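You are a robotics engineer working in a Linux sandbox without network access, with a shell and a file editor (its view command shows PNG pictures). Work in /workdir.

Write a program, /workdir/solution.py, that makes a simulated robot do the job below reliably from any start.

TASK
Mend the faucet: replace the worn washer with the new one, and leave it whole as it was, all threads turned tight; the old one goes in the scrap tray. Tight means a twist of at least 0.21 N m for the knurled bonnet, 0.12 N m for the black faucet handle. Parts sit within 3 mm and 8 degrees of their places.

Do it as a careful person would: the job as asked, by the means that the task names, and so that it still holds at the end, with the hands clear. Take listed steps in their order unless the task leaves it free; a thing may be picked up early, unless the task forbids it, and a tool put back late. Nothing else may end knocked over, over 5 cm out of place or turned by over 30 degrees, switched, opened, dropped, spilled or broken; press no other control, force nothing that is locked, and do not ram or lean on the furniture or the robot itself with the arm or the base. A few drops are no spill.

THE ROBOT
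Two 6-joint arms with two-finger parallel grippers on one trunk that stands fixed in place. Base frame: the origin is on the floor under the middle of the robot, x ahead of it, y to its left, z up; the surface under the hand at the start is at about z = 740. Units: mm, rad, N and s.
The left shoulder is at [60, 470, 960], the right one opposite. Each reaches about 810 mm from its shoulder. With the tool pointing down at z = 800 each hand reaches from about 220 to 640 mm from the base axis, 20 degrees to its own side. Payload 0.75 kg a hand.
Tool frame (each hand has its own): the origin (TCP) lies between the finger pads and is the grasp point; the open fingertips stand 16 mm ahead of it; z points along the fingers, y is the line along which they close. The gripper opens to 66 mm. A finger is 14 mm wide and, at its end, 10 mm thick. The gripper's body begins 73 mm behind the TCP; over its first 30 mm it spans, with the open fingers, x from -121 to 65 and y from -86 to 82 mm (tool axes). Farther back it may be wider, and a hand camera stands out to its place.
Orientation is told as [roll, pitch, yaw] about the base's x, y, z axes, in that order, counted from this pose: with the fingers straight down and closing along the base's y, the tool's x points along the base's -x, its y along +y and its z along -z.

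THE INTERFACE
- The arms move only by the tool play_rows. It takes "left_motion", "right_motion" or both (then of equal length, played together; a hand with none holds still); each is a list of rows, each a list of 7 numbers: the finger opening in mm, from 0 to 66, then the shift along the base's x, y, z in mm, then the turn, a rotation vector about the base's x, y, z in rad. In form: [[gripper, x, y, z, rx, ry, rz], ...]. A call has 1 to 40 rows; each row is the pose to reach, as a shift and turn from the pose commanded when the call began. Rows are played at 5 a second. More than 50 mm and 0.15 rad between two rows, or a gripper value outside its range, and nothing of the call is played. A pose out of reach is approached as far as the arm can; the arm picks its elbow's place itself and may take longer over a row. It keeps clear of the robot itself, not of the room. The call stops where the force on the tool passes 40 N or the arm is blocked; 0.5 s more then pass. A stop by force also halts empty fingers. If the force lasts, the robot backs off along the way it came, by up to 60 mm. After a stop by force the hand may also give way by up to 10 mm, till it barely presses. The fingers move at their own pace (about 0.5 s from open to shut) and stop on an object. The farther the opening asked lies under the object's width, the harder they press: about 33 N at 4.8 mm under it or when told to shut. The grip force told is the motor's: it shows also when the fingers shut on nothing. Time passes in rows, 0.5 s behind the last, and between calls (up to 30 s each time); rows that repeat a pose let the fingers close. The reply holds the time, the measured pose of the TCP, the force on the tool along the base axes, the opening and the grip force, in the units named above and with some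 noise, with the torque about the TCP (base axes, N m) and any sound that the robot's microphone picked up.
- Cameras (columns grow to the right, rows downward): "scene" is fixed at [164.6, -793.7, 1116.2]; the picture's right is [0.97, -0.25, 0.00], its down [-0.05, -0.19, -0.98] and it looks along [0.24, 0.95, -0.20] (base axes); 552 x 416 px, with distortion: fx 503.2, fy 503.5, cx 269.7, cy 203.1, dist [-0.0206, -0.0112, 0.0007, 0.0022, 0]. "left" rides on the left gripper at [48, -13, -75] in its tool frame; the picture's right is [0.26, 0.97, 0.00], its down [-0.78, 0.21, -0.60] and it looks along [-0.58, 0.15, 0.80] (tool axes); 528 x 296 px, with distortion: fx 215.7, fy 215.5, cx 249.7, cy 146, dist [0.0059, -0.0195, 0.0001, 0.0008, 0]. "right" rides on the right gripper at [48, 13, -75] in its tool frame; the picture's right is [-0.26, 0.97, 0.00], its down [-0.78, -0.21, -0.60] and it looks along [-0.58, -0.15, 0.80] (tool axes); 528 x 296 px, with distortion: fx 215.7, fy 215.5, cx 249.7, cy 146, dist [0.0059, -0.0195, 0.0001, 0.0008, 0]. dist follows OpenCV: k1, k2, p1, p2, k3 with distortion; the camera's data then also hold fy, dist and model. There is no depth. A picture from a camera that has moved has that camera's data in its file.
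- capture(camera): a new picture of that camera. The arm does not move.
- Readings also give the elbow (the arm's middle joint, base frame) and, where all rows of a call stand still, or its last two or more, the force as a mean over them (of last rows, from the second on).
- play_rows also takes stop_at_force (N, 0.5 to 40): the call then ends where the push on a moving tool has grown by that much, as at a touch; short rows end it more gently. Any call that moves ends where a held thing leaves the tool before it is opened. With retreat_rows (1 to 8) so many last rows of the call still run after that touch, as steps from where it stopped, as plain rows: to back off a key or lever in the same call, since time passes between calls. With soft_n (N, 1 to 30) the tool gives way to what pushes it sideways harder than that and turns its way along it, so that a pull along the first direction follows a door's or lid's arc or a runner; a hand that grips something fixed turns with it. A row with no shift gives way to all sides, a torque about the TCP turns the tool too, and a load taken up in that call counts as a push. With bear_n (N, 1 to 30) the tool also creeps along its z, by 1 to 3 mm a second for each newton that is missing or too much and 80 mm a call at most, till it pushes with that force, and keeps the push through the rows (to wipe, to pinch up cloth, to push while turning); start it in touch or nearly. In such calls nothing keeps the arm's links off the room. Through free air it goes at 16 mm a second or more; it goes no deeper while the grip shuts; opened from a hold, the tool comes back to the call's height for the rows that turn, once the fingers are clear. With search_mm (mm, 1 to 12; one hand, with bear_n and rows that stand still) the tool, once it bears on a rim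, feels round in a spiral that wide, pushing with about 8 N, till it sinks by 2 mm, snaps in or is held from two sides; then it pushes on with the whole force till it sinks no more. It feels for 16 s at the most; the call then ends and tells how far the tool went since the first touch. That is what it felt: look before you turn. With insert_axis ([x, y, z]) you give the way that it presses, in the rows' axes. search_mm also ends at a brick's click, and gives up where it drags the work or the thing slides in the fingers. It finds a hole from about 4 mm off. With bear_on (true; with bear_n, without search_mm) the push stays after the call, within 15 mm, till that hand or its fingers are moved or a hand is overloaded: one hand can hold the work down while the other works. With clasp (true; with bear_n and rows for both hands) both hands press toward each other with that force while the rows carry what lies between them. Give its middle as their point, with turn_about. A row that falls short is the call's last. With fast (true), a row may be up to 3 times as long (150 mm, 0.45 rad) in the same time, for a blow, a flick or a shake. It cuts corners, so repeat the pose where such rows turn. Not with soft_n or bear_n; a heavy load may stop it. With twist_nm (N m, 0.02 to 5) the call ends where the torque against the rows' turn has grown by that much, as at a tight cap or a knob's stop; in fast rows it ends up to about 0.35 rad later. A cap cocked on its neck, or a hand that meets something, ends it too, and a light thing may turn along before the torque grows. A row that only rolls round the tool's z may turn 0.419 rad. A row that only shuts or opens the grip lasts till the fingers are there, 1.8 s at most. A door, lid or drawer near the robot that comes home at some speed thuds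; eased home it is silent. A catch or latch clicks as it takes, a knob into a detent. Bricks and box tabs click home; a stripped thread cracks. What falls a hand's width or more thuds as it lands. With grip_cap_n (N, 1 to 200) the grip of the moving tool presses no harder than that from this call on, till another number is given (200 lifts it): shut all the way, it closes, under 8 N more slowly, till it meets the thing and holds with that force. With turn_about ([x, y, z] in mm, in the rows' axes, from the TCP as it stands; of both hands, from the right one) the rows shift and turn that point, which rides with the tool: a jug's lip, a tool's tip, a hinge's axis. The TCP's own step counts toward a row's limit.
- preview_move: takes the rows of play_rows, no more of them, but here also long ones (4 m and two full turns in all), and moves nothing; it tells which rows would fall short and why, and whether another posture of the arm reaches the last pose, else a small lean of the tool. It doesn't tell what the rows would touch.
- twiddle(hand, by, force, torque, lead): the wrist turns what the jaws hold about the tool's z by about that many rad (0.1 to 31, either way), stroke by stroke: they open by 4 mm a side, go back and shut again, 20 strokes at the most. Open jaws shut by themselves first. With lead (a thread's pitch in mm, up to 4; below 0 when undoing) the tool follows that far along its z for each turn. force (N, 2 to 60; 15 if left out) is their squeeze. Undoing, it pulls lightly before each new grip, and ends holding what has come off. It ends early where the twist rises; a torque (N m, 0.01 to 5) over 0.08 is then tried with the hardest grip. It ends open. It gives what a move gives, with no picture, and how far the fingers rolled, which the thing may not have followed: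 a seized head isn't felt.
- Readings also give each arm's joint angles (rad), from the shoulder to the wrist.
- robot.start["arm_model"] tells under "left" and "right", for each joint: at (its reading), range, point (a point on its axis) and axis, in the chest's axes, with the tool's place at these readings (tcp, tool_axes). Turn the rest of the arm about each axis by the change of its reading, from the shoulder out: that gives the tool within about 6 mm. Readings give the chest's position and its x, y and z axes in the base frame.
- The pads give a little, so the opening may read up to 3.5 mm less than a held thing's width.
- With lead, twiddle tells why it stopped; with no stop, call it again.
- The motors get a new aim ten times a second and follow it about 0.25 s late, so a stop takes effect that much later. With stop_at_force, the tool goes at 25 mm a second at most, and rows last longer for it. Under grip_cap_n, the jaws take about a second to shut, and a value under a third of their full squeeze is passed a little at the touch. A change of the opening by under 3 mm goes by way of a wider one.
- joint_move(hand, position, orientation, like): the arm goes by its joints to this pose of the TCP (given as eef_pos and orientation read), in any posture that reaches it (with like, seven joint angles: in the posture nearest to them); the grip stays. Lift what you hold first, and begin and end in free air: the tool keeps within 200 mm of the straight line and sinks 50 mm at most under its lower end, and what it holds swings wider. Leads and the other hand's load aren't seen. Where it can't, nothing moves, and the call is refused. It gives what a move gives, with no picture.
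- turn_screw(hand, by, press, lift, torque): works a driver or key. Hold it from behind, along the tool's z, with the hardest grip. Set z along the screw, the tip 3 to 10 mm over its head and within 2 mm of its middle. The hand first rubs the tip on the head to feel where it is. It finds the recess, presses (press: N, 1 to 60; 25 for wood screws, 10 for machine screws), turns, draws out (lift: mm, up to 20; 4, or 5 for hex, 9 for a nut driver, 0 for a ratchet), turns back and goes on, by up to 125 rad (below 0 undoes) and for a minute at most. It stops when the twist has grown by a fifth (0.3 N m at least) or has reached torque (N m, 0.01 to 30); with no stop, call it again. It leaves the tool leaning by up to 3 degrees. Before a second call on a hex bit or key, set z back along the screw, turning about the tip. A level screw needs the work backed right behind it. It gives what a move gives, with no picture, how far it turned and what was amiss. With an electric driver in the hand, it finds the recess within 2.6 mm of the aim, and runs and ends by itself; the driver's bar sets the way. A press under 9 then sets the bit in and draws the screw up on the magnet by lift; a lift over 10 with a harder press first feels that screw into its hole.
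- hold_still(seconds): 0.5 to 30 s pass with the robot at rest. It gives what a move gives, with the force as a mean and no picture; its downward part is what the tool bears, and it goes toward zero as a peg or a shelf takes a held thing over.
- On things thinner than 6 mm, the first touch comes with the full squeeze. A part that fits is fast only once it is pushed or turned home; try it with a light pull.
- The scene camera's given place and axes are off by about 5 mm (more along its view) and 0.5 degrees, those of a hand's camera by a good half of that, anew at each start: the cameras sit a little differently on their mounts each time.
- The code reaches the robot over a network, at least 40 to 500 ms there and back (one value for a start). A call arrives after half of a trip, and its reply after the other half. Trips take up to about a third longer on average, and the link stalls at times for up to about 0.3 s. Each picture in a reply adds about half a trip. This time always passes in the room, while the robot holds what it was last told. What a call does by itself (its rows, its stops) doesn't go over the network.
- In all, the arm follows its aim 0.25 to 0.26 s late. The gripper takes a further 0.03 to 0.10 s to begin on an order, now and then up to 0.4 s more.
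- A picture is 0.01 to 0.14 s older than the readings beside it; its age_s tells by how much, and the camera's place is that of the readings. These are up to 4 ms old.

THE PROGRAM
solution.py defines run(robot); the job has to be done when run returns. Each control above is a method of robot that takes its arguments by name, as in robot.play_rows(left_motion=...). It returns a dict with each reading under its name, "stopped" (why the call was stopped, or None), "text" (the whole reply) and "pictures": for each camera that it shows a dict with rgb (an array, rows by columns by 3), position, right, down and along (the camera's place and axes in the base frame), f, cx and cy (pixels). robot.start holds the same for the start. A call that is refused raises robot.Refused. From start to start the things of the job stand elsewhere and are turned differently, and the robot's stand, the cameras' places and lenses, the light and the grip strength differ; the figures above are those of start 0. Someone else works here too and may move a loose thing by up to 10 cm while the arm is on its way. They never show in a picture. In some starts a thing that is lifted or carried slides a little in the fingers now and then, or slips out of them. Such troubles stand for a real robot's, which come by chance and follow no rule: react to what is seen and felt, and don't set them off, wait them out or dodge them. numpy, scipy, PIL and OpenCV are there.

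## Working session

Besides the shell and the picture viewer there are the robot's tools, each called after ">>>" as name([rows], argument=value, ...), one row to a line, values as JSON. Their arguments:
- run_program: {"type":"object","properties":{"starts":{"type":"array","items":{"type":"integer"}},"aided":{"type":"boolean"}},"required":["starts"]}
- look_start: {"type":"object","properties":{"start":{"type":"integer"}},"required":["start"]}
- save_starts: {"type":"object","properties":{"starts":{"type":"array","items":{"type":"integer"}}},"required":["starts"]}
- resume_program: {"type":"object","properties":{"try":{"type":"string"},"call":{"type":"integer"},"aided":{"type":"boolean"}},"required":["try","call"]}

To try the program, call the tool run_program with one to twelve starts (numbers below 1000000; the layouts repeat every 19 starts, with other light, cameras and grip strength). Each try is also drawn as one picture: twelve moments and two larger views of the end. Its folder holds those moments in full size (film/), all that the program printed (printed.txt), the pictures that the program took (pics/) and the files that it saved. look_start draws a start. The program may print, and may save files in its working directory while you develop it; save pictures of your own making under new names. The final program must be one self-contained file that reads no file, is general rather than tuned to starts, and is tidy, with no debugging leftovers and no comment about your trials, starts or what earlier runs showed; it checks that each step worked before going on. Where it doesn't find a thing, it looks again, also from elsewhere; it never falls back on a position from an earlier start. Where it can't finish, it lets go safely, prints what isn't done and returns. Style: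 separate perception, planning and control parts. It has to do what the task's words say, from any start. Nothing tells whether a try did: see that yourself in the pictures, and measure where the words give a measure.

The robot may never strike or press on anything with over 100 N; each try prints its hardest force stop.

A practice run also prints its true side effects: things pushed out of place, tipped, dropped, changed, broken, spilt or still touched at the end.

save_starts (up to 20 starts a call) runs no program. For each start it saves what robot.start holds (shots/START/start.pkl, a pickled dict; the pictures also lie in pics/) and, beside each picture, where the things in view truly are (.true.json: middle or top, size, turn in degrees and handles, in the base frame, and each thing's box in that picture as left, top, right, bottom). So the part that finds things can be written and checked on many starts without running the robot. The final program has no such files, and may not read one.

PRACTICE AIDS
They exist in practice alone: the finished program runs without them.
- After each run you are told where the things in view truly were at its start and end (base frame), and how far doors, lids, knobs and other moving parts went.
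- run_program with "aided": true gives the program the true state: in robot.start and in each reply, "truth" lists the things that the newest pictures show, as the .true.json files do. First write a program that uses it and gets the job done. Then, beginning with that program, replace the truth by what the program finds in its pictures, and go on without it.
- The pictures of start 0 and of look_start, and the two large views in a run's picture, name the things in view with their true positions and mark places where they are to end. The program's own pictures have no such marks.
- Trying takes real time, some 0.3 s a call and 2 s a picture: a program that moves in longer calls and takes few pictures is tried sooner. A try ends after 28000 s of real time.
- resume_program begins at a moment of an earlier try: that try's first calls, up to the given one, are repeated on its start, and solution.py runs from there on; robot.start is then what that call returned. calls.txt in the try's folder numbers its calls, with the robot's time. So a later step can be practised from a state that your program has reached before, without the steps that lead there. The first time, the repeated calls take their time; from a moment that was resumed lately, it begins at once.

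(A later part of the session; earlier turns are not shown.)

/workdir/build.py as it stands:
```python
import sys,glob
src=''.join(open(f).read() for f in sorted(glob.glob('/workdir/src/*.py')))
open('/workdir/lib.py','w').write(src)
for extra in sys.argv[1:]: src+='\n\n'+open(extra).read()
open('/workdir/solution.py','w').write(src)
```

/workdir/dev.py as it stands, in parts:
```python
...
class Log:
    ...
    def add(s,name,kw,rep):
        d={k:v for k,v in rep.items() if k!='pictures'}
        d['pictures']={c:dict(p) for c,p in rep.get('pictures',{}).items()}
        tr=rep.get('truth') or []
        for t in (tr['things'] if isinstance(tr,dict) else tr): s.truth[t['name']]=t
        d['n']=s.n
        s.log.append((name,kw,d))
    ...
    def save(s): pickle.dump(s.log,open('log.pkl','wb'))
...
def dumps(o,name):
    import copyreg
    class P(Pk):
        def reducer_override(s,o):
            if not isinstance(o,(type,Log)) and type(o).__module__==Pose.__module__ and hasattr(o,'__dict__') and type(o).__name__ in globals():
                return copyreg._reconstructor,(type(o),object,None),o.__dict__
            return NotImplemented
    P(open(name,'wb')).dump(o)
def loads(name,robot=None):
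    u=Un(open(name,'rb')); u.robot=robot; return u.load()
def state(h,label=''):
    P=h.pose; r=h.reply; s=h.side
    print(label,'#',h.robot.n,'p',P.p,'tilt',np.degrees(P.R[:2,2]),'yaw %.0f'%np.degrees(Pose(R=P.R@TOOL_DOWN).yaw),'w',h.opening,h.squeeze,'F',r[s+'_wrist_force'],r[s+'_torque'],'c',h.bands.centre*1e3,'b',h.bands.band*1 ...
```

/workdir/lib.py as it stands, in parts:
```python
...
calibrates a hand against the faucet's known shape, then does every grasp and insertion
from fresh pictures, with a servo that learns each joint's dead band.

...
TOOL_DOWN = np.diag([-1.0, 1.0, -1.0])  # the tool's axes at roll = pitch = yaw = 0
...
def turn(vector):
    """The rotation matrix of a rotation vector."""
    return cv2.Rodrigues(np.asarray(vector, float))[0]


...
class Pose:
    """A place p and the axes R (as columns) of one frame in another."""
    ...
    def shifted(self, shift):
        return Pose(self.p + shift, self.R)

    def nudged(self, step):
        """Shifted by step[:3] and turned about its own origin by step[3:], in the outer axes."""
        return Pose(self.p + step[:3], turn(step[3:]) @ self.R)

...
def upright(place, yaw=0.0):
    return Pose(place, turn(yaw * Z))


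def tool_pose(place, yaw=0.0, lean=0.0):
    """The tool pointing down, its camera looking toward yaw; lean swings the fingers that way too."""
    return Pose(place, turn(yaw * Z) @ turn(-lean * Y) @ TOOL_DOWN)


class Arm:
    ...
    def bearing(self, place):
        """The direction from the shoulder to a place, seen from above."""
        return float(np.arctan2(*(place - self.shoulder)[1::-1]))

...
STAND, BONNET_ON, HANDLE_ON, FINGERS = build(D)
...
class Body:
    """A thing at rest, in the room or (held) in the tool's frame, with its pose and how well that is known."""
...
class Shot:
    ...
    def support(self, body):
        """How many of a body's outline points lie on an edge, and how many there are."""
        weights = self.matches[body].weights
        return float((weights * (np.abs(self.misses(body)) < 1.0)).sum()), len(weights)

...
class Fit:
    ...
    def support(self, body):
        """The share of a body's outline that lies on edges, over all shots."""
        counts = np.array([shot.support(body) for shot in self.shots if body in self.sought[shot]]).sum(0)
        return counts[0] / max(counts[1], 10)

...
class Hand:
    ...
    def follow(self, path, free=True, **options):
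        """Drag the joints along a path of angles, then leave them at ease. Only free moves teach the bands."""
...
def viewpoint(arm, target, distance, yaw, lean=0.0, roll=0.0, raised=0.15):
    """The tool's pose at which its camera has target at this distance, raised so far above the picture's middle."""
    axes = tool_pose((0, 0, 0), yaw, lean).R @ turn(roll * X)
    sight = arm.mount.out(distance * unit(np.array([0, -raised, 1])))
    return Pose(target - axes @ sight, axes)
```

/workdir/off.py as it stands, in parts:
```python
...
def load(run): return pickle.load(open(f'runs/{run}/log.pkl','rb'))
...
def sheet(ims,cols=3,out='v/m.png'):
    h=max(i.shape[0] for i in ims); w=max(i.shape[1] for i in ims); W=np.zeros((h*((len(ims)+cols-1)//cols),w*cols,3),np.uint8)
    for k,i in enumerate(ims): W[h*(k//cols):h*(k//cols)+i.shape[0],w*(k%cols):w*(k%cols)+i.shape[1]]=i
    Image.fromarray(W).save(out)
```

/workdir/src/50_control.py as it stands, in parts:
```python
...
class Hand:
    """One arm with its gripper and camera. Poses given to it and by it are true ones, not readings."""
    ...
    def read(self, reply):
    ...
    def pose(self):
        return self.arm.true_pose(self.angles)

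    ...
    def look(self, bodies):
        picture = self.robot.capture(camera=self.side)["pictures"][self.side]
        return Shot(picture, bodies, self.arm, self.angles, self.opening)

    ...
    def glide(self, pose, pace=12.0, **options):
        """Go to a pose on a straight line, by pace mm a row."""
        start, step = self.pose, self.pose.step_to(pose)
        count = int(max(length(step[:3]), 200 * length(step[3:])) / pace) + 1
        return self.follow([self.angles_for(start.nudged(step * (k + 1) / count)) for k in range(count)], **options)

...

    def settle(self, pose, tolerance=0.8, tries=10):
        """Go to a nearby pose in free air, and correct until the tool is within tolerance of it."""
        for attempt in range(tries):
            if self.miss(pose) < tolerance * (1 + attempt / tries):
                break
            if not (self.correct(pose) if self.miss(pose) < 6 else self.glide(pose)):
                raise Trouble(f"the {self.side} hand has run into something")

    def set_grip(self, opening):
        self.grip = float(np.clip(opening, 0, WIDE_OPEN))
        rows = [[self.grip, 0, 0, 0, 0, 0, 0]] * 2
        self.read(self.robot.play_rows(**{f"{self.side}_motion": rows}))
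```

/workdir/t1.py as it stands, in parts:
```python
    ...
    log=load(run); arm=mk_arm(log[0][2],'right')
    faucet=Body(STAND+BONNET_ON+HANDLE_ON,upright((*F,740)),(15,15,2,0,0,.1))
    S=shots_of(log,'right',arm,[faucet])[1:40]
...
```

```bash
cd /workdir
cat >> dev.py <<'EOF'
import builtins
def print(*a,**k):
    with open('dev.txt','a') as f: builtins.print(*a,file=f)
def oops(): print(traceback.format_exc()); builtins.print(traceback.format_exc()[-600:])
EOF
python - <<'EOF'
p='/workdir/src/50_control.py'; s=open(p).read()
s=s.rstrip()+'''

    def roll(self, by, pace=0.4, **options):
        """Turn the tool about its own axis, anticlockwise as seen from behind it; False if that was stopped."""
        count = int(abs(by) / pace) + 1
        turns = [-by * (k + 1) / count * self.aim.R[:, 2] for k in range(count)]
        rows = [[self.grip, 0, 0, 0, *vector.tolist()] for vector in turns]
        self.read(self.robot.play_rows(**{f"{self.side}_motion": rows}, **options))
        self.aim = self.aim.nudged(np.r_[0, 0, 0, turns[-1]])
        return not self.reply["stopped"]

    @property
    def wound(self):
        """How far the last joint is turned from its middle, anticlockwise as seen from behind the tool."""
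        return -self.angles[5] * np.sign(self.arm.axes[5] @ self.arm.tool.R[:, 2])

    @property
    def twist(self):
        return float(np.array(self.reply[f"{self.side}_torque"]) @ self.read_pose.R[:, 2])


'''
open(p,'w').write(s)
p='/workdir/x1.py'; s=open(p).read()
s=s[:s.index("def settle(")].replace("(15,15,2,0,0,.1)","(15,15,5,0,0,.1)")
open('/workdir/x0.py','w').write(s)
EOF
cat > x1.py <<'EOF'
def tr(h,name):
    h.look([]); t=h.robot.truth[name]; print('   truth',t['centre'],t['yaw'],t['tilt'],t['foot_top_z'],t['size'])
def run(robot):
    r=Log(robot); j=None
    try:
        j=setup(r); h=j.h; b=h.arm.bearing(j.faucet.pose.p)
        yaw=b
        ax=j.faucet.pose.p
        for back in (45,20):
            P=tool_pose(ax+(0,0,182)-back*turn(yaw*Z)[:,0],yaw)
            if back==45: travel(h,j.room,P,8)
            h.settle(P,1.5); state(h)
            s=h.look([j.faucet]); j.fit.add(s,[j.faucet]+s.fingers); ax=j.faucet.pose.p
            print(np.round(s.support(j.faucet)),j.faucet.pose.p,np.degrees(h.arm.errors[:6]),h.arm.errors[6:9],s.errors)
        h.settle(tool_pose(ax+(0,0,182),yaw))
        for z in (205,195,185,175,165,157,175):
            h.settle(tool_pose(ax+(0,0,z),yaw)); h.set_grip(0); state(h,'gripped %d'%z); h.set_grip(40)
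        h.roll(-2.8-h.wound); h.settle(Pose(ax+(0,0,175),tool_pose(ax,Pose(R=h.pose.R@TOOL_DOWN).yaw).R)); state(h)
        dumps(j,'ck%d.pkl'%r.n)
        h.set_grip(0); state(h,'gripped'); tr(h,'black faucet handle')
        for k in range(16):
            h.roll(0.02); print('wound',h.wound,'aim',Pose(R=h.aim.R@TOOL_DOWN).yaw,'got',Pose(R=h.read_pose.R@TOOL_DOWN).yaw,'twist',h.twist)
            if k%4==3: tr(h,'black faucet handle')
        for k in range(7):
            h.roll(2.8-h.wound); state(h,'stroke'); print(h.twist); tr(h,'black faucet handle')
            P=h.pose; h.glide(P.shifted(5*Z),free=False); state(h,'pull'); tr(h,'black faucet handle')
            if h.pose.p[2]-P.p[2]>3.5: break
            h.set_grip(36); h.roll(-2.8-h.wound); h.settle(Pose(ax+(0,0,175),tool_pose(ax,Pose(R=h.pose.R@TOOL_DOWN).yaw).R)); h.set_grip(0); state(h,'regrip')
    except Exception: oops()
    r.save(); dumps(j,'ck%d.pkl'%r.n)
EOF
python build.py dev.py x0.py x1.py
```

```text
(no output)
```

>>> run_program(starts=[2], aided=true)

```text
start 2: the program ran to its end; ended at 173 s after 107 calls; force stops 0; side effects: bf handle is still touched; picture: runs/008_start2/film.png
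truly, at the start (base frame, mm): new washer middle [392.0, 129.0, 756.0], turned -70.0 degrees; knurled bonnet middle [400.0, -60.0, 854.0], turned -90.0 degrees; black faucet handle middle [400.0, -60.0, 917.0], turned -90.0 degrees; scrap top [421.0, -227.0, 744.0], turned -86.0 degrees; washer block middle [392.0, 129.0, 749.0], turned -70.0 degrees; scrap tray middle [421.0, -227.0, 751.0], turned -86.0 degrees; blue relief valve middle [370.0, 330.0, 754.0], turned 90.0 degrees; yellow pressure knob middle [260.0, 345.0, 747.0], turned 90.0 degrees; valve rest middle [370.0, 330.0, 745.0], turned -90.0 degrees
truly, at the end (base frame, mm): new washer middle [392.0, 129.0, 756.0], turned -70.0 degrees; knurled bonnet middle [400.0, -60.0, 854.0], turned -90.0 degrees; black faucet handle middle [400.0, -61.0, 927.0], turned 110.0 degrees; scrap top [421.0, -227.0, 744.0], turned -86.0 degrees; scrap tray middle [421.0, -227.0, 751.0], turned -86.0 degrees; leaflet middle [634.0, -43.0, 873.0], turned -77.0 degrees; washer block middle [392.0, 129.0, 749.0], turned -70.0 degrees; teal tap handle middle [260.0, 430.0, 767.0], turned 90.0 degrees; yellow pressure knob middle [260.0, 345.0, 747.0], turned 90.0 degrees; blue relief valve middle [370.0, 330.0, 754.0], turned 90.0 degrees; valve rest middle [370.0, 330.0, 745.0], turned -90.0 degrees; keg lid middle [370.0, 420.0, 749.0], turned 90.0 degrees; mini keg middle [400.0, 600.0, 843.0], turned -90.0 degrees
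```

```bash
cd /workdir; sed 's/ c \[.*//' runs/008_start2/dev.txt | tail -n +26 | cut -c1-200
```

```text
[302. 413.] [394.3  -65.42 746.01] [-0.2  -0.53  0.39 -1.15  2.16 -1.42] [-1.31 -2.87 -1.37] [-0.25  0.07 -0.16 -0.    0.    0.  ]
 # 21 p [381.79 -80.45 927.98] tilt [-0.16 -0.15] yaw 50 w 66.2 0.0 F [2.6, 1.3, 0.3] [-0.03, 0.15, -0.05]
[265. 380.] [394.37 -65.51 745.79] [-0.2  -0.52  0.41 -1.15  2.14 -1.38] [-1.39 -2.97 -1.23] [ 0.06  0.29  0.04  0.   -0.    0.  ]
gripped 205 # 26 p [395.13 -65.88 950.09] tilt [ 0.13 -0.02] yaw 50 w 26.4 32.9 F [-0.1, -0.4, -0.7] [0.14, -0.39, -0.03]
gripped 195 # 29 p [395.52 -65.56 941.31] tilt [0.38 0.44] yaw 50 w 26.4 33.0 F [13.0, 15.0, 5.3] [-0.22, 0.26, 0.01]
gripped 185 # 33 p [395.01 -66.32 929.86] tilt [-0.02  0.26] yaw 50 w 26.4 33.1 F [-0.6, -0.4, -0.3] [0.07, -0.36, 0.02]
gripped 175 # 38 p [394.5  -66.58 921.38] tilt [-0.27  0.25] yaw 50 w 26.1 33.4 F [1.9, 1.6, -0.3] [-0.06, 0.11, 0.01]
gripped 165 # 42 p [395.28 -65.44 910.73] tilt [-0.14  0.67] yaw 50 w 26.4 32.9 F [9.6, 10.9, 2.5] [-0.16, 0.24, 0.05]
gripped 157 # 46 p [394.38 -66.   901.61] tilt [-0.6   0.31] yaw 50 w 26.8 33.4 F [5.5, 6.4, 0.2] [-0.22, 0.41, 0.04]
gripped 175 # 50 p [394.98 -65.98 920.53] tilt [-0.23  0.58] yaw 51 w 26.4 33.1 F [12.3, 12.9, 3.8] [-0.24, 0.19, 0.0]
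 # 53 p [394.4  -65.98 921.04] tilt [-0.26  0.41] yaw -109 w 40.3 0.1 F [4.0, 4.8, 1.1] [-0.25, 0.18, 0.0]
gripped # 54 p [395.18 -65.98 920.93] tilt [-0.23  0.52] yaw -109 w 26.4 32.9 F [6.5, 7.1, 2.3] [-0.2, 0.22, -0.04]
   truth [400.0, -60.0, 917.0] -90.0 0 [880.0, 954.0] [28.0, 28.0, 74.0]
wound -2.8006614733705657 aim -1.9055260805745862 got -1.929 twist 0.17810694201686644
wound -2.7898967575788656 aim -1.8854729851487344 got -1.918 twist 0.2835052504330114
wound -2.7690328523909526 aim -1.8654196692921656 got -1.897 twist 0.27928104701675543
wound -2.7524207549235173 aim -1.8453662186376574 got -1.88 twist 0.2488555886338144
   truth [400.0, -60.0, 917.0] -87.0 0 [880.0, 954.0] [28.0, 28.0, 74.0]
wound -2.7271508637707083 aim -1.8253127190370917 got -1.855 twist 0.230025258481345
wound -2.714998777039442 aim -1.8052592564219103 got -1.843 twist 0.2295512482585827
wound -2.6936566237948183 aim -1.7852059166634369 got -1.822 twist 0.23188356828025167
wound -2.6717788277068877 aim -1.7651527854332993 got -1.8 twist 0.2955275324720299
   truth [400.0, -60.0, 917.0] -83.0 0 [880.0, 954.0] [28.0, 28.0, 74.0]
wound -2.6436221272095404 aim -1.7450999480641936 got -1.772 twist 0.22445868410785383
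wound -2.630833647721211 aim -1.7250474894112229 got -1.759 twist 0.28013873258588023
wound -2.603016964615895 aim -1.7049954937140515 got -1.731 twist 0.21236184884269577
wound -2.583407798403665 aim -1.6849440444601014 got -1.712 twist 0.18614909087523798
   truth [400.0, -60.0, 917.0] -78.0 0 [880.0, 954.0] [28.0, 28.0, 74.0]
wound -2.5665053163814737 aim -1.6648932242490302 got -1.695 twist 0.2509088341866033
wound -2.5506086078279795 aim -1.6448431146587166 got -1.679 twist 0.17690758079523886
wound -2.5299387206503647 aim -1.6247937961129784 got -1.658 twist 0.19034732004415678
wound -2.499951138346761 aim -1.6047453477512499 got -1.628 twist 0.16958091879428763
   truth [400.0, -60.0, 917.0] -73.0 0 [880.0, 954.0] [28.0, 28.0, 74.0]
stroke # 76 p [394.99 -65.68 922.03] tilt [-0.26  0.56] yaw -148 w 26.4 32.9 F [7.9, 9.5, 4.6] [-0.2, 0.15, -0.04]
0.04680378320175485
   truth [400.0, -60.0, 918.0] -129.0 0 [881.0, 955.0] [28.0, 28.0, 74.0]
pull # 78 p [394.3  -65.78 922.26] tilt [-0.48  0.36] yaw -148 w 26.4 33.1 F [-6.8, -8.5, -11.4] [0.28, 0.06, 0.01]
   truth [400.0, -60.0, 918.0] -129.0 0 [881.0, 955.0] [28.0, 28.0, 74.0]
regrip # 84 p [395.08 -66.07 921.57] tilt [-0.61  0.35] yaw -109 w 26.0 33.5 F [7.6, 8.9, 3.7] [-0.23, 0.24, 0.01]
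stroke # 85 p [394.81 -65.69 922.5 ] tilt [-0.42  0.15] yaw -149 w 26.2 33.4 F [8.3, 8.2, 3.5] [-0.44, 0.07, -0.05]
0.0529802305956622
   truth [400.0, -60.0, 920.0] -170.0 0 [883.0, 957.0] [28.0, 28.0, 74.0]
pull # 87 p [394.32 -65.99 922.65] tilt [-0.72 -0.15] yaw -149 w 26.2 32.9 F [-10.9, -12.4, -12.5] [0.33, -0.1, 0.01]
   truth [400.0, -60.0, 920.0] -170.0 0 [883.0, 957.0] [28.0, 28.0, 74.0]
regrip # 94 p [395.4  -65.28 921.66] tilt [-0.29  0.36] yaw -109 w 26.5 33.4 F [10.5, 12.8, 4.2] [-0.38, -0.02, 0.03]
stroke # 95 p [395.61 -65.09 923.06] tilt [-0.19  0.34] yaw -149 w 26.5 32.6 F [11.1, 13.6, 5.8] [-0.19, 0.36, -0.03]
0.045732694394532945
   truth [400.0, -60.0, 921.0] 150.0 0 [884.0, 958.0] [28.0, 28.0, 74.0]
pull # 97 p [394.8  -65.69 922.96] tilt [-0.33  0.34] yaw -149 w 26.5 32.6 F [-3.8, -6.1, -12.9] [-0.11, 0.5, -0.01]
   truth [400.0, -60.0, 921.0] 150.0 0 [884.0, 958.0] [28.0, 28.0, 74.0]
regrip # 103 p [395.28 -65.97 920.03] tilt [-0.23  0.52] yaw -109 w 25.9 33.1 F [-0.8, -0.8, 0.0] [0.31, -0.07, -0.02]
stroke # 104 p [395.29 -66.38 920.46] tilt [-0.23  0.35] yaw -148 w 25.9 33.2 F [9.7, 10.7, 1.9] [-0.28, 0.07, -0.01]
0.012260226386730657
   truth [400.0, -60.0, 922.0] 110.0 1 [885.0, 959.0] [28.0, 28.0, 74.0]
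pull # 106 p [395.08 -67.1  925.43] tilt [-0.14  0.41] yaw -148 w 25.9 33.1 F [9.6, 11.7, 1.8] [-0.21, 0.26, 0.0]
   truth [400.0, -61.0, 927.0] 110.0 1 [890.0, 965.0] [28.0, 28.0, 74.0]
```

```bash
cd /workdir
cat >> x0.py <<'EOF'
def tr(h,*names):
    s=h.look([])
    for name in names:
        t=h.robot.truth.get(name)
        if t: print('   truth #',h.robot.n,name,t['centre'],t['yaw'],t['tilt'],t['foot_top_z'],t['size'])
def yaw_of(h): return Pose(R=h.pose.R@TOOL_DOWN).yaw
EOF
cat > x1.py <<'EOF'
H,B,W='black faucet handle','knurled bonnet','worn washer'
def run(robot):
    r=Log(robot,107); j=loads('/workdir/runs/008_start2/ck107.pkl',r)
    try:
        h=j.h; ax=j.faucet.pose.p; b=h.arm.bearing(ax)
        h.roll(-h.wound); tr(h,H)
        for dz in (185,192,200,210):
            h.settle(tool_pose(ax+(0,0,dz),b)); state(h); tr(h,H)
        park=np.array([290,-190,ax[2]]); b2=h.arm.bearing(park)
        h.glide(tool_pose(ax+(-40,-50,210),b)); tr(h,H)
        h.glide(tool_pose(park+(0,0,150),b2)); h.settle(tool_pose(park+(0,0,50),b2)); state(h); tr(h,H)
        for dz in (44,40,37,34,31,28):
            h.glide(tool_pose(park+(0,0,dz),b2),free=dz>38); state(h,'down %d'%dz); tr(h,H)
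        h.follow([h.angles],free=False); h.set_grip(30); tr(h,H); h.set_grip(66); tr(h,H)
        h.glide(tool_pose(park+(0,0,110),b2)); tr(h,H)
        j.faucet.solids=STAND+BONNET_ON
        j.room.things['handle']=Body(HANDLE_ON,upright(park-(0,0,140)))
        for dy,lean,roll,dist in [(0,0,0,150),(-.9,.6,0,120),(.6,.4,0,120),(0,0,0,110)]:
            P=viewpoint(h.arm,ax+(0,0,130),dist,b+dy,lean,roll); travel(h,j.room,P,10); tr(h,B)
        h.settle(tool_pose(ax+(0,0,150),b)); tr(h,B)
        h.settle(tool_pose(ax+(0,0,119),b)); tr(h,B); h.set_grip(42)
        h.roll(-2.8-h.wound); h.settle(tool_pose(ax+(0,0,119),yaw_of(h))); state(h)
        dumps(j,'ck%d.pkl'%r.n)
        h.set_grip(0); state(h,'gripped'); tr(h,B)
        for k in range(10):
            h.roll(0.04); print('wound',h.wound,'aim',Pose(R=h.aim.R@TOOL_DOWN).yaw,'got',Pose(R=h.read_pose.R@TOOL_DOWN).yaw,'twist',h.twist)
            if k%5==4: tr(h,B)
        for k in range(7):
            h.roll(2.8-h.wound); state(h,'stroke'); print(h.twist); tr(h,B)
            P=h.pose; h.glide(P.shifted(5*Z),free=False); state(h,'pull'); tr(h,B)
            if h.pose.p[2]-P.p[2]>3.5: break
            h.set_grip(42); h.roll(-2.8-h.wound); h.settle(tool_pose(ax+(0,0,119+k),yaw_of(h))); h.set_grip(0); state(h,'regrip')
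    except Exception: oops()
    r.save(); dumps(j,'ck%d.pkl'%r.n)
EOF
python build.py dev.py x0.py x1.py
```

```text
(no output)
```

>>> resume_program(try="008_start2", call=107, aided=true)

```text
start 2: the program ran to its end; ended at 349 s after 127 calls; force stops 0; side effects: bf bonnet is still touched; picture: runs/009_start2/film.png
truly, at the start (base frame, mm): new washer middle [392.0, 129.0, 756.0], turned -70.0 degrees; knurled bonnet middle [400.0, -60.0, 854.0], turned -90.0 degrees; black faucet handle middle [400.0, -60.0, 917.0], turned -90.0 degrees; scrap top [421.0, -227.0, 744.0], turned -86.0 degrees; washer block middle [392.0, 129.0, 749.0], turned -70.0 degrees; scrap tray middle [421.0, -227.0, 751.0], turned -86.0 degrees; blue relief valve middle [370.0, 330.0, 754.0], turned 90.0 degrees; yellow pressure knob middle [260.0, 345.0, 747.0], turned 90.0 degrees; valve rest middle [370.0, 330.0, 745.0], turned -90.0 degrees
truly, at the end (base frame, mm): new washer middle [392.0, 129.0, 756.0], turned -70.0 degrees; knurled bonnet middle [400.0, -60.0, 858.0], turned -12.0 degrees; black faucet handle middle [297.0, -187.0, 777.0], turned -50.0 degrees; scrap top [421.0, -227.0, 744.0], turned -86.0 degrees; scrap tray middle [421.0, -227.0, 751.0], turned -86.0 degrees; washer block middle [392.0, 129.0, 749.0], turned -70.0 degrees; leaflet middle [634.0, -43.0, 873.0], turned -77.0 degrees; teal tap handle middle [260.0, 430.0, 767.0], turned 90.0 degrees; yellow pressure knob middle [260.0, 345.0, 747.0], turned 90.0 degrees; blue relief valve middle [370.0, 330.0, 754.0], turned 90.0 degrees; valve rest middle [370.0, 330.0, 745.0], turned -90.0 degrees; keg lid middle [370.0, 420.0, 749.0], turned 90.0 degrees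; mini keg middle [400.0, 600.0, 843.0], turned -90.0 degrees
```

```bash
cd /workdir; ls runs | tail -1; sed 's/ c \[.*//; s/black faucet //' runs/009*/dev.txt | cut -c1-160
```

```text
009_start2
   truth # 109 handle [398.0, -61.0, 927.0] -49.0 2 [889.0, 965.0] [28.0, 28.0, 74.0]
 # 111 p [394.85 -65.53 931.18] tilt [0.2  0.07] yaw 50 w 26.1 33.2 F [6.4, 8.0, 1.5] [-0.2, 0.17, 0.0]
   truth # 112 handle [400.0, -61.0, 933.0] -51.0 3 [895.0, 971.0] [28.0, 28.0, 74.0]
 # 113 p [394.15 -65.35 938.49] tilt [0.01 0.01] yaw 50 w 26.1 32.8 F [2.2, 2.8, -1.1] [-0.23, 0.04, 0.02]
   truth # 114 handle [399.0, -61.0, 940.0] -51.0 3 [902.0, 978.0] [28.0, 28.0, 74.0]
 # 116 p [394.56 -64.67 946.2 ] tilt [0.   0.01] yaw 50 w 26.1 33.4 F [9.4, 11.7, 2.3] [-0.29, 0.06, 0.01]
   truth # 117 handle [400.0, -60.0, 948.0] -50.0 3 [910.0, 986.0] [28.0, 28.0, 74.0]
 # 119 p [394.15 -65.89 955.03] tilt [-0.1  -0.28] yaw 51 w 26.1 32.9 F [-2.2, -3.5, -3.5] [0.04, -0.19, -0.01]
   truth # 120 handle [399.0, -61.0, 957.0] -50.0 3 [919.0, 995.0] [28.0, 28.0, 74.0]
   truth # 122 handle [360.0, -111.0, 959.0] -50.0 3 [922.0, 997.0] [28.0, 28.0, 74.0]
 # 126 p [ 290.05 -189.98  795.56] tilt [-0.15 -0.01] yaw 50 w 26.1 33.2 F [0.7, 2.1, -3.2] [0.11, -0.16, 0.09]
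   truth # 127 handle [296.0, -186.0, 797.0] -50.0 3 [760.0, 835.0] [28.0, 28.0, 74.0]
down 44 # 128 p [ 288.63 -191.63  788.91] tilt [-0.18 -0.21] yaw 50 w 26.1 33.1 F [-3.0, -3.8, -2.7] [0.17, -0.26, 0.06]
   truth # 129 handle [295.0, -188.0, 791.0] -50.0 3 [753.0, 829.0] [28.0, 28.0, 74.0]
down 40 # 130 p [ 289.91 -190.48  784.81] tilt [-0.1  -0.07] yaw 51 w 26.1 33.0 F [3.1, 2.4, -2.2] [-0.18, 0.26, -0.05]
   truth # 131 handle [296.0, -187.0, 786.0] -50.0 3 [749.0, 824.0] [28.0, 28.0, 74.0]
down 37 # 132 p [ 289.7  -191.26  783.09] tilt [0.14 0.03] yaw 51 w 26.1 32.9 F [0.4, -0.3, 0.0] [-0.08, -0.03, 0.09]
   truth # 133 handle [296.0, -187.0, 785.0] -50.0 3 [747.0, 823.0] [28.0, 28.0, 74.0]
down 34 # 134 p [ 289.2  -190.22  778.24] tilt [-0.09 -0.06] yaw 51 w 26.1 32.7 F [0.7, 0.8, -3.4] [0.19, -0.15, 0.03]
   truth # 135 handle [295.0, -186.0, 780.0] -50.0 3 [742.0, 818.0] [28.0, 28.0, 74.0]
down 31 # 136 p [ 289.68 -189.8   776.52] tilt [0.04 0.12] yaw 51 w 26.1 32.9 F [0.2, 1.0, -2.9] [0.23, -0.19, 0.09]
   truth # 137 handle [296.0, -186.0, 778.0] -50.0 3 [740.0, 816.0] [28.0, 28.0, 74.0]
down 28 # 138 p [ 290.08 -189.29  776.02] tilt [0.08 0.16] yaw 51 w 26.1 32.3 F [-4.6, -5.4, 2.3] [0.18, -0.19, 0.12]
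   truth # 139 handle [296.0, -186.0, 777.0] -50.0 3 [740.0, 815.0] [28.0, 28.0, 74.0]
   truth # 142 handle [296.0, -186.0, 777.0] -50.0 1 [740.0, 815.0] [28.0, 28.0, 74.0]
   truth # 144 handle [297.0, -187.0, 777.0] -50.0 0 [740.0, 814.0] [28.0, 28.0, 74.0]
   truth # 146 handle [297.0, -187.0, 777.0] -50.0 0 [740.0, 814.0] [28.0, 28.0, 74.0]
   truth # 148 knurled bonnet [400.0, -60.0, 854.0] -90.0 0 [844.0, 864.0] [30.0, 30.0, 20.0]
   truth # 150 knurled bonnet [400.0, -60.0, 854.0] -90.0 0 [844.0, 864.0] [30.0, 30.0, 20.0]
   truth # 152 knurled bonnet [400.0, -60.0, 854.0] -90.0 0 [844.0, 864.0] [30.0, 30.0, 20.0]
   truth # 154 knurled bonnet [400.0, -60.0, 854.0] -90.0 0 [844.0, 864.0] [30.0, 30.0, 20.0]
   truth # 157 knurled bonnet [400.0, -60.0, 854.0] -90.0 0 [844.0, 864.0] [30.0, 30.0, 20.0]
   truth # 160 knurled bonnet [400.0, -60.0, 854.0] -90.0 0 [844.0, 864.0] [30.0, 30.0, 20.0]
 # 162 p [394.27 -65.24 863.8 ] tilt [ 0.02 -0.11] yaw -108 w 41.8 0.1 F [1.5, 2.2, -0.7] [-0.02, -0.04, 0.03]
gripped # 163 p [395.65 -65.44 863.76] tilt [0.26 0.04] yaw -108 w 28.0 33.0 F [7.2, 6.8, 1.2] [-0.23, 0.24, 0.06]
   truth # 164 knurled bonnet [400.0, -60.0, 854.0] -90.0 0 [844.0, 864.0] [30.0, 30.0, 20.0]
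wound -2.7856091314972278 aim -1.878973335398198 got -1.908 twist 0.1913683126632079
wound -2.748858121402874 aim -1.8388942666361592 got -1.873 twist 0.25375360282284104
wound -2.696103319057479 aim -1.7988170311384972 got -1.819 twist 0.13778549967361947
wound -2.6622297681200586 aim -1.7587421242149412 got -1.786 twist 0.14823545616524747
wound -2.6142476321494983 aim -1.718670026110649 got -1.738 twist 0.14075528147268093
   truth # 170 knurled bonnet [400.0, -60.0, 854.0] -80.0 0 [844.0, 864.0] [30.0, 30.0, 20.0]
wound -2.5738238157058757 aim -1.6786011989062204 got -1.698 twist 0.13313881652323625
wound -2.5319299537309026 aim -1.6385360835389826 got -1.656 twist 0.11353717773242337
wound -2.4889564019131787 aim -1.5984750969651915 got -1.613 twist 0.08084577108102815
wound -2.448905510218536 aim -1.5584186294817393 got -1.572 twist 0.03002230358833279
wound -2.414440908298904 aim -1.5183670422247877 got -1.538 twist 0.09945439395957668
   truth # 176 knurled bonnet [400.0, -60.0, 854.0] -69.0 0 [844.0, 864.0] [30.0, 30.0, 20.0]
stroke # 177 p [395.83 -65.34 864.65] tilt [0.16 0.18] yaw -147 w 28.0 33.2 F [7.0, 7.1, 2.1] [0.11, 0.21, 0.01]
0.00010581826461002794
   truth # 178 knurled bonnet [400.0, -60.0, 855.0] -130.0 0 [845.0, 865.0] [30.0, 30.0, 20.0]
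pull # 179 p [395.63 -65.54 864.76] tilt [0.1  0.15] yaw -147 w 28.0 32.9 F [5.6, 6.8, -4.0] [-0.26, 0.36, 0.0]
   truth # 180 knurled bonnet [400.0, -60.0, 855.0] -130.0 0 [845.0, 865.0] [30.0, 30.0, 20.0]
regrip # 184 p [395.31 -66.64 865.75] tilt [0.02 0.14] yaw -109 w 28.1 33.2 F [9.3, 11.7, 3.5] [-0.3, 0.41, 0.01]
stroke # 185 p [395.01 -65.85 866.74] tilt [-0.07  0.28] yaw -148 w 28.0 33.3 F [-1.6, -2.1, -0.1] [0.24, -0.14, 0.0]
-0.004608044684260205
   truth # 186 knurled bonnet [400.0, -60.0, 856.0] -168.0 0 [846.0, 866.0] [30.0, 30.0, 20.0]
pull # 187 p [394.52 -66.15 867.27] tilt [-0.21  0.07] yaw -148 w 27.9 33.1 F [-1.8, -2.3, -7.7] [0.04, 0.06, -0.08]
   truth # 188 knurled bonnet [400.0, -60.0, 856.0] -166.0 0 [846.0, 866.0] [30.0, 30.0, 20.0]
regrip # 193 p [395.69 -65.94 865.34] tilt [-0.11  0.31] yaw -109 w 28.6 33.0 F [-2.7, -4.4, 0.3] [0.17, -0.28, -0.01]
stroke # 194 p [395.69 -65.64 866.12] tilt [-0.17  0.43] yaw -148 w 28.6 33.7 F [-2.1, -2.0, 0.2] [0.14, -0.12, 0.02]
-0.02489336671736543
   truth # 195 knurled bonnet [400.0, -60.0, 857.0] 154.0 0 [847.0, 867.0] [30.0, 30.0, 20.0]
pull # 196 p [395.48 -65.74 866.33] tilt [-0.3   0.43] yaw -148 w 28.6 33.2 F [-0.5, -0.3, -5.6] [-0.21, 0.26, -0.07]
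   truth # 197 knurled bonnet [400.0, -60.0, 857.0] 154.0 0 [847.0, 867.0] [30.0, 30.0, 20.0]
regrip # 202 p [395.45 -66.73 865.84] tilt [-0.54  0.34] yaw -109 w 28.0 33.1 F [-3.2, -4.3, -1.2] [0.07, -0.52, -0.01]
stroke # 203 p [395.18 -65.64 866.54] tilt [-0.44  0.39] yaw -149 w 28.0 32.7 F [9.4, 11.0, 4.1] [-0.3, 0.18, -0.02]
0.028170034592393003
   truth # 204 knurled bonnet [400.0, -60.0, 858.0] 111.0 1 [847.0, 868.0] [30.0, 30.0, 20.0]
pull # 205 p [394.68 -66.05 869.57] tilt [-0.74  0.22] yaw -149 w 28.0 33.7 F [1.2, 1.3, -0.4] [-0.07, 0.15, 0.01]
   truth # 206 knurled bonnet [400.0, -60.0, 861.0] 110.0 1 [850.0, 871.0] [30.0, 30.0, 20.0]
regrip # 210 p [395.33 -66.46 868.69] tilt [-0.09 -0.13] yaw -109 w 28.2 33.0 F [-1.6, -2.4, -0.9] [0.24, -0.02, -0.04]
stroke # 211 p [395.15 -65.47 868.68] tilt [-0.02 -0.03] yaw -148 w 28.2 32.8 F [2.6, 3.4, 0.3] [0.23, 0.02, 0.01]
-0.007503871884233936
   truth # 212 knurled bonnet [400.0, -59.0, 858.0] 70.0 0 [848.0, 868.0] [30.0, 30.0, 20.0]
pull # 213 p [395.55 -65.18 871.78] tilt [-0.02 -0.03] yaw -148 w 28.2 32.7 F [4.8, 5.6, -0.4] [-0.05, 0.08, -0.04]
   truth # 214 knurled bonnet [401.0, -59.0, 861.0] 70.0 0 [851.0, 871.0] [30.0, 30.0, 20.0]
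regrip # 218 p [395.63 -65.36 869.17] tilt [-0.13  0.07] yaw -109 w 28.4 32.3 F [11.0, 11.6, 4.5] [-0.2, 0.34, 0.02]
stroke # 219 p [395.15 -65.27 869.18] tilt [-0.02 -0.03] yaw -148 w 28.4 33.5 F [5.5, 6.3, 1.1] [-0.08, 0.21, -0.02]
0.027576694438858306
   truth # 220 knurled bonnet [400.0, -60.0, 858.0] 28.0 0 [848.0, 868.0] [30.0, 30.0, 20.0]
pull # 221 p [394.76 -65.78 871.01] tilt [-0.11 -0.21] yaw -148 w 28.4 33.1 F [1.8, 1.7, -2.4] [0.27, -0.12, -0.06]
   truth # 222 knurled bonnet [400.0, -60.0, 860.0] 28.0 0 [850.0, 870.0] [30.0, 30.0, 20.0]
regrip # 226 p [395.43 -66.07 870.49] tilt [-0.2  -0.09] yaw -109 w 27.7 32.7 F [-4.9, -5.3, 0.1] [0.28, -0.08, -0.02]
stroke # 227 p [395.23 -65.97 870.59] tilt [-0.24 -0.09] yaw -149 w 27.7 33.6 F [-5.2, -7.4, -0.5] [0.16, -0.24, 0.01]
-0.018492527945032856
   truth # 228 knurled bonnet [400.0, -60.0, 858.0] -12.0 0 [848.0, 868.0] [30.0, 30.0, 20.0]
pull # 229 p [394.95 -65.79 873.33] tilt [-0.38 -0.31] yaw -148 w 27.7 32.5 F [-3.9, -5.5, -3.1] [0.21, -0.04, -0.04]
   truth # 230 knurled bonnet [400.0, -60.0, 861.0] -12.0 0 [851.0, 871.0] [30.0, 30.0, 20.0]
regrip # 234 p [395.22 -65.57 871.28] tilt [-0.33  0.02] yaw -109 w 28.1 32.7 F [3.2, 3.4, -0.2] [-0.33, 0.1, 0.05]
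```

```bash
cd /workdir; cat > pv.py <<'EOF'
import sys; from off import *
# pv.py RUN cols scale x0,y0,x1,y1 n n n ...
log=load(sys.argv[1]); cols=int(sys.argv[2]); sc=float(sys.argv[3]); c=eval(sys.argv[4]); ims=[]
for n in map(int,sys.argv[5:]):
    for name,kw,d in log:
        if d['n']==n and d['pictures']:
            p=list(d['pictures'].values())[0]; im=(255*(p['rgb']/255.)**.75).astype(np.uint8)[c[1]:c[3],c[0]:c[2]]
            im=cv2.resize(im,None,fx=sc,fy=sc,interpolation=cv2.INTER_CUBIC); cv2.putText(im,str(n),(3,14),0,.5,(255,255,0)); ims.append(im)
sheet(ims,cols)
EOF
python pv.py 009_start2 4 2 160,20,360,240 109 114 120 127 139 144 148 150 152 154 157 164
```

```text
(no output)
```

View /workdir/v/m.png

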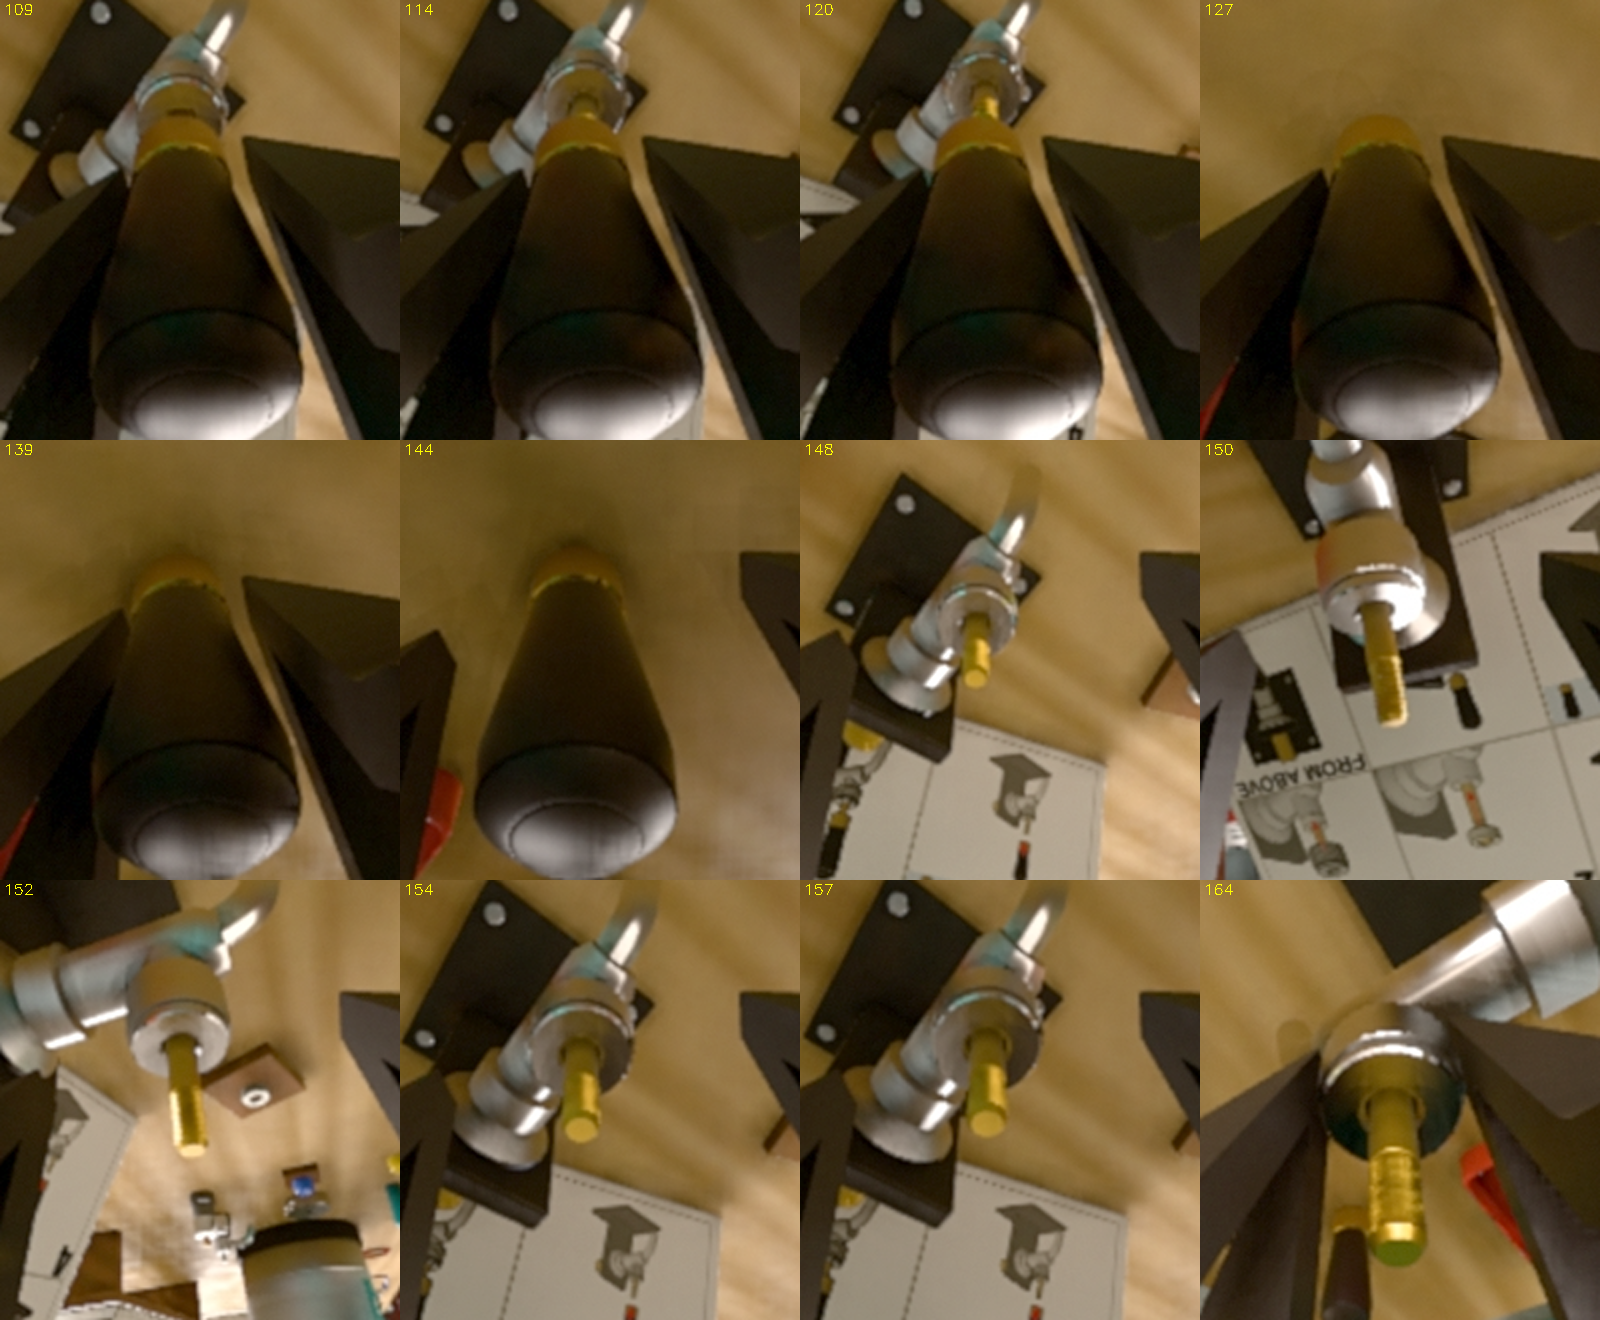

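```bash
cd /workdir
head -2 runs/009_start2/calls.txt; tail -2 runs/009_start2/calls.txt
cat > x1.py <<'EOF'
H,B,W='black faucet handle','knurled bonnet','worn washer'
def run(robot):
    r=Log(robot,234); j=loads('/workdir/runs/009_start2/ck234.pkl',r)
    try:
        h=j.h; ax=j.faucet.pose.p; b=h.arm.bearing(ax); off=ax-(400,-60,740)
        h.glide(tool_pose(ax+(0,0,135),yaw_of(h)),free=False); h.roll(-h.wound)
        for dz in (145,160,175):
            h.settle(tool_pose(ax+(0,0,dz),b)); state(h); tr(h,B,W)
        park=np.array([300,-70,ax[2]]); b2=h.arm.bearing(park)
        h.glide(tool_pose(park+(0,0,175),b2)); h.settle(tool_pose(park+(0,0,35),b2)); state(h); tr(h,B)
        for dz in (22,18,14):
            h.glide(tool_pose(park+(0,0,dz),b2),free=False); state(h,'down %d'%dz); tr(h,B)
        h.follow([h.angles],free=False); h.set_grip(66); tr(h,B)
        h.glide(tool_pose(park+(-20,-20,60),b2)); tr(h,B); h.glide(tool_pose(park+(-30,-30,130),b2)); tr(h,B)
        j.faucet.solids=STAND
        for dy,lean,roll,dist in [(0,0,0,150),(-.9,.6,0,120),(.6,.4,0,120),(-.3,.9,0,120),(0,0,0,110)]:
            P=viewpoint(h.arm,ax+(0,0,120),dist,b+dy,lean,roll); travel(h,j.room,P,10); tr(h,W)
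        print(r.truth.keys())
        W2=[k for k in r.truth if 'worn' in k or 'old' in k][0]; t=r.truth[W2]; print(t); zc=t['centre'][2]-740
        dumps(j,'ck%d.pkl'%r.n)
        h.settle(tool_pose(ax+(0,0,150),b)); tr(h,W2); h.set_grip(40)
        h.settle(tool_pose(ax+(0,0,zc+11),b)); tr(h,W2); h.set_grip(0); state(h,'gripped'); tr(h,W2)
        for dz in (10,25,45,55):
            h.glide(tool_pose(ax+(0,0,zc+11+dz),b),free=False); state(h,'up %d'%dz); tr(h,W2)
        dumps(j,'ck%d.pkl'%r.n)
        for dx in (0,1.5,2.5,3.5):
            h.settle(tool_pose(ax+(dx,0,zc+11+50),b),.5); state(h,'over %g'%dx)
            h.glide(tool_pose(ax+(dx,0,zc+11+30),b),pace=3,free=False); state(h,'down'); tr(h,W2)
            h.glide(tool_pose(ax+(dx,0,zc+11+50),b),free=False)
    except Exception: oops()
    r.save(); dumps(j,'ck%d.pkl'%r.n)
EOF
python build.py dev.py x0.py x1.py
```

```text
1 0.8 s joint_move
2 1.7 s joint_move
233 347.6 s play_rows
234 348.8 s play_rows
```

>>> resume_program(try="009_start2", call=234, aided=true)

```text
start 2: the program ran to its end; ended at 472 s after 78 calls; force stops 0; side effects: bf worn is still touched; picture: runs/010_start2/film.png
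truly, at the start (base frame, mm): new washer middle [392.0, 129.0, 756.0], turned -70.0 degrees; knurled bonnet middle [400.0, -60.0, 854.0], turned -90.0 degrees; black faucet handle middle [400.0, -60.0, 917.0], turned -90.0 degrees; scrap top [421.0, -227.0, 744.0], turned -86.0 degrees; washer block middle [392.0, 129.0, 749.0], turned -70.0 degrees; scrap tray middle [421.0, -227.0, 751.0], turned -86.0 degrees; blue relief valve middle [370.0, 330.0, 754.0], turned 90.0 degrees; yellow pressure knob middle [260.0, 345.0, 747.0], turned 90.0 degrees; valve rest middle [370.0, 330.0, 745.0], turned -90.0 degrees
truly, at the end (base frame, mm): new washer middle [392.0, 129.0, 756.0], turned -70.0 degrees; knurled bonnet middle [304.0, -64.0, 750.0], turned 154.0 degrees; black faucet handle middle [294.0, -187.0, 777.0], turned -51.0 degrees; worn washer middle [403.0, -60.0, 909.0], turned -91.0 degrees; scrap top [421.0, -227.0, 744.0], turned -86.0 degrees; scrap tray middle [421.0, -227.0, 751.0], turned -86.0 degrees; leaflet middle [634.0, -43.0, 873.0], turned -77.0 degrees; washer block middle [392.0, 129.0, 749.0], turned -70.0 degrees; teal tap handle middle [260.0, 430.0, 767.0], turned 90.0 degrees; yellow pressure knob middle [260.0, 345.0, 747.0], turned 90.0 degrees; blue relief valve middle [370.0, 330.0, 754.0], turned 90.0 degrees; valve rest middle [370.0, 330.0, 745.0], turned -90.0 degrees; keg lid middle [370.0, 420.0, 749.0], turned 90.0 degrees; grey gas regulator middle [485.0, 335.0, 772.0], turned -90.0 degrees; black beer tap middle [474.0, 420.0, 772.0], turned -90.0 degrees; mini keg middle [400.0, 600.0, 843.0], turned -90.0 degrees
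```

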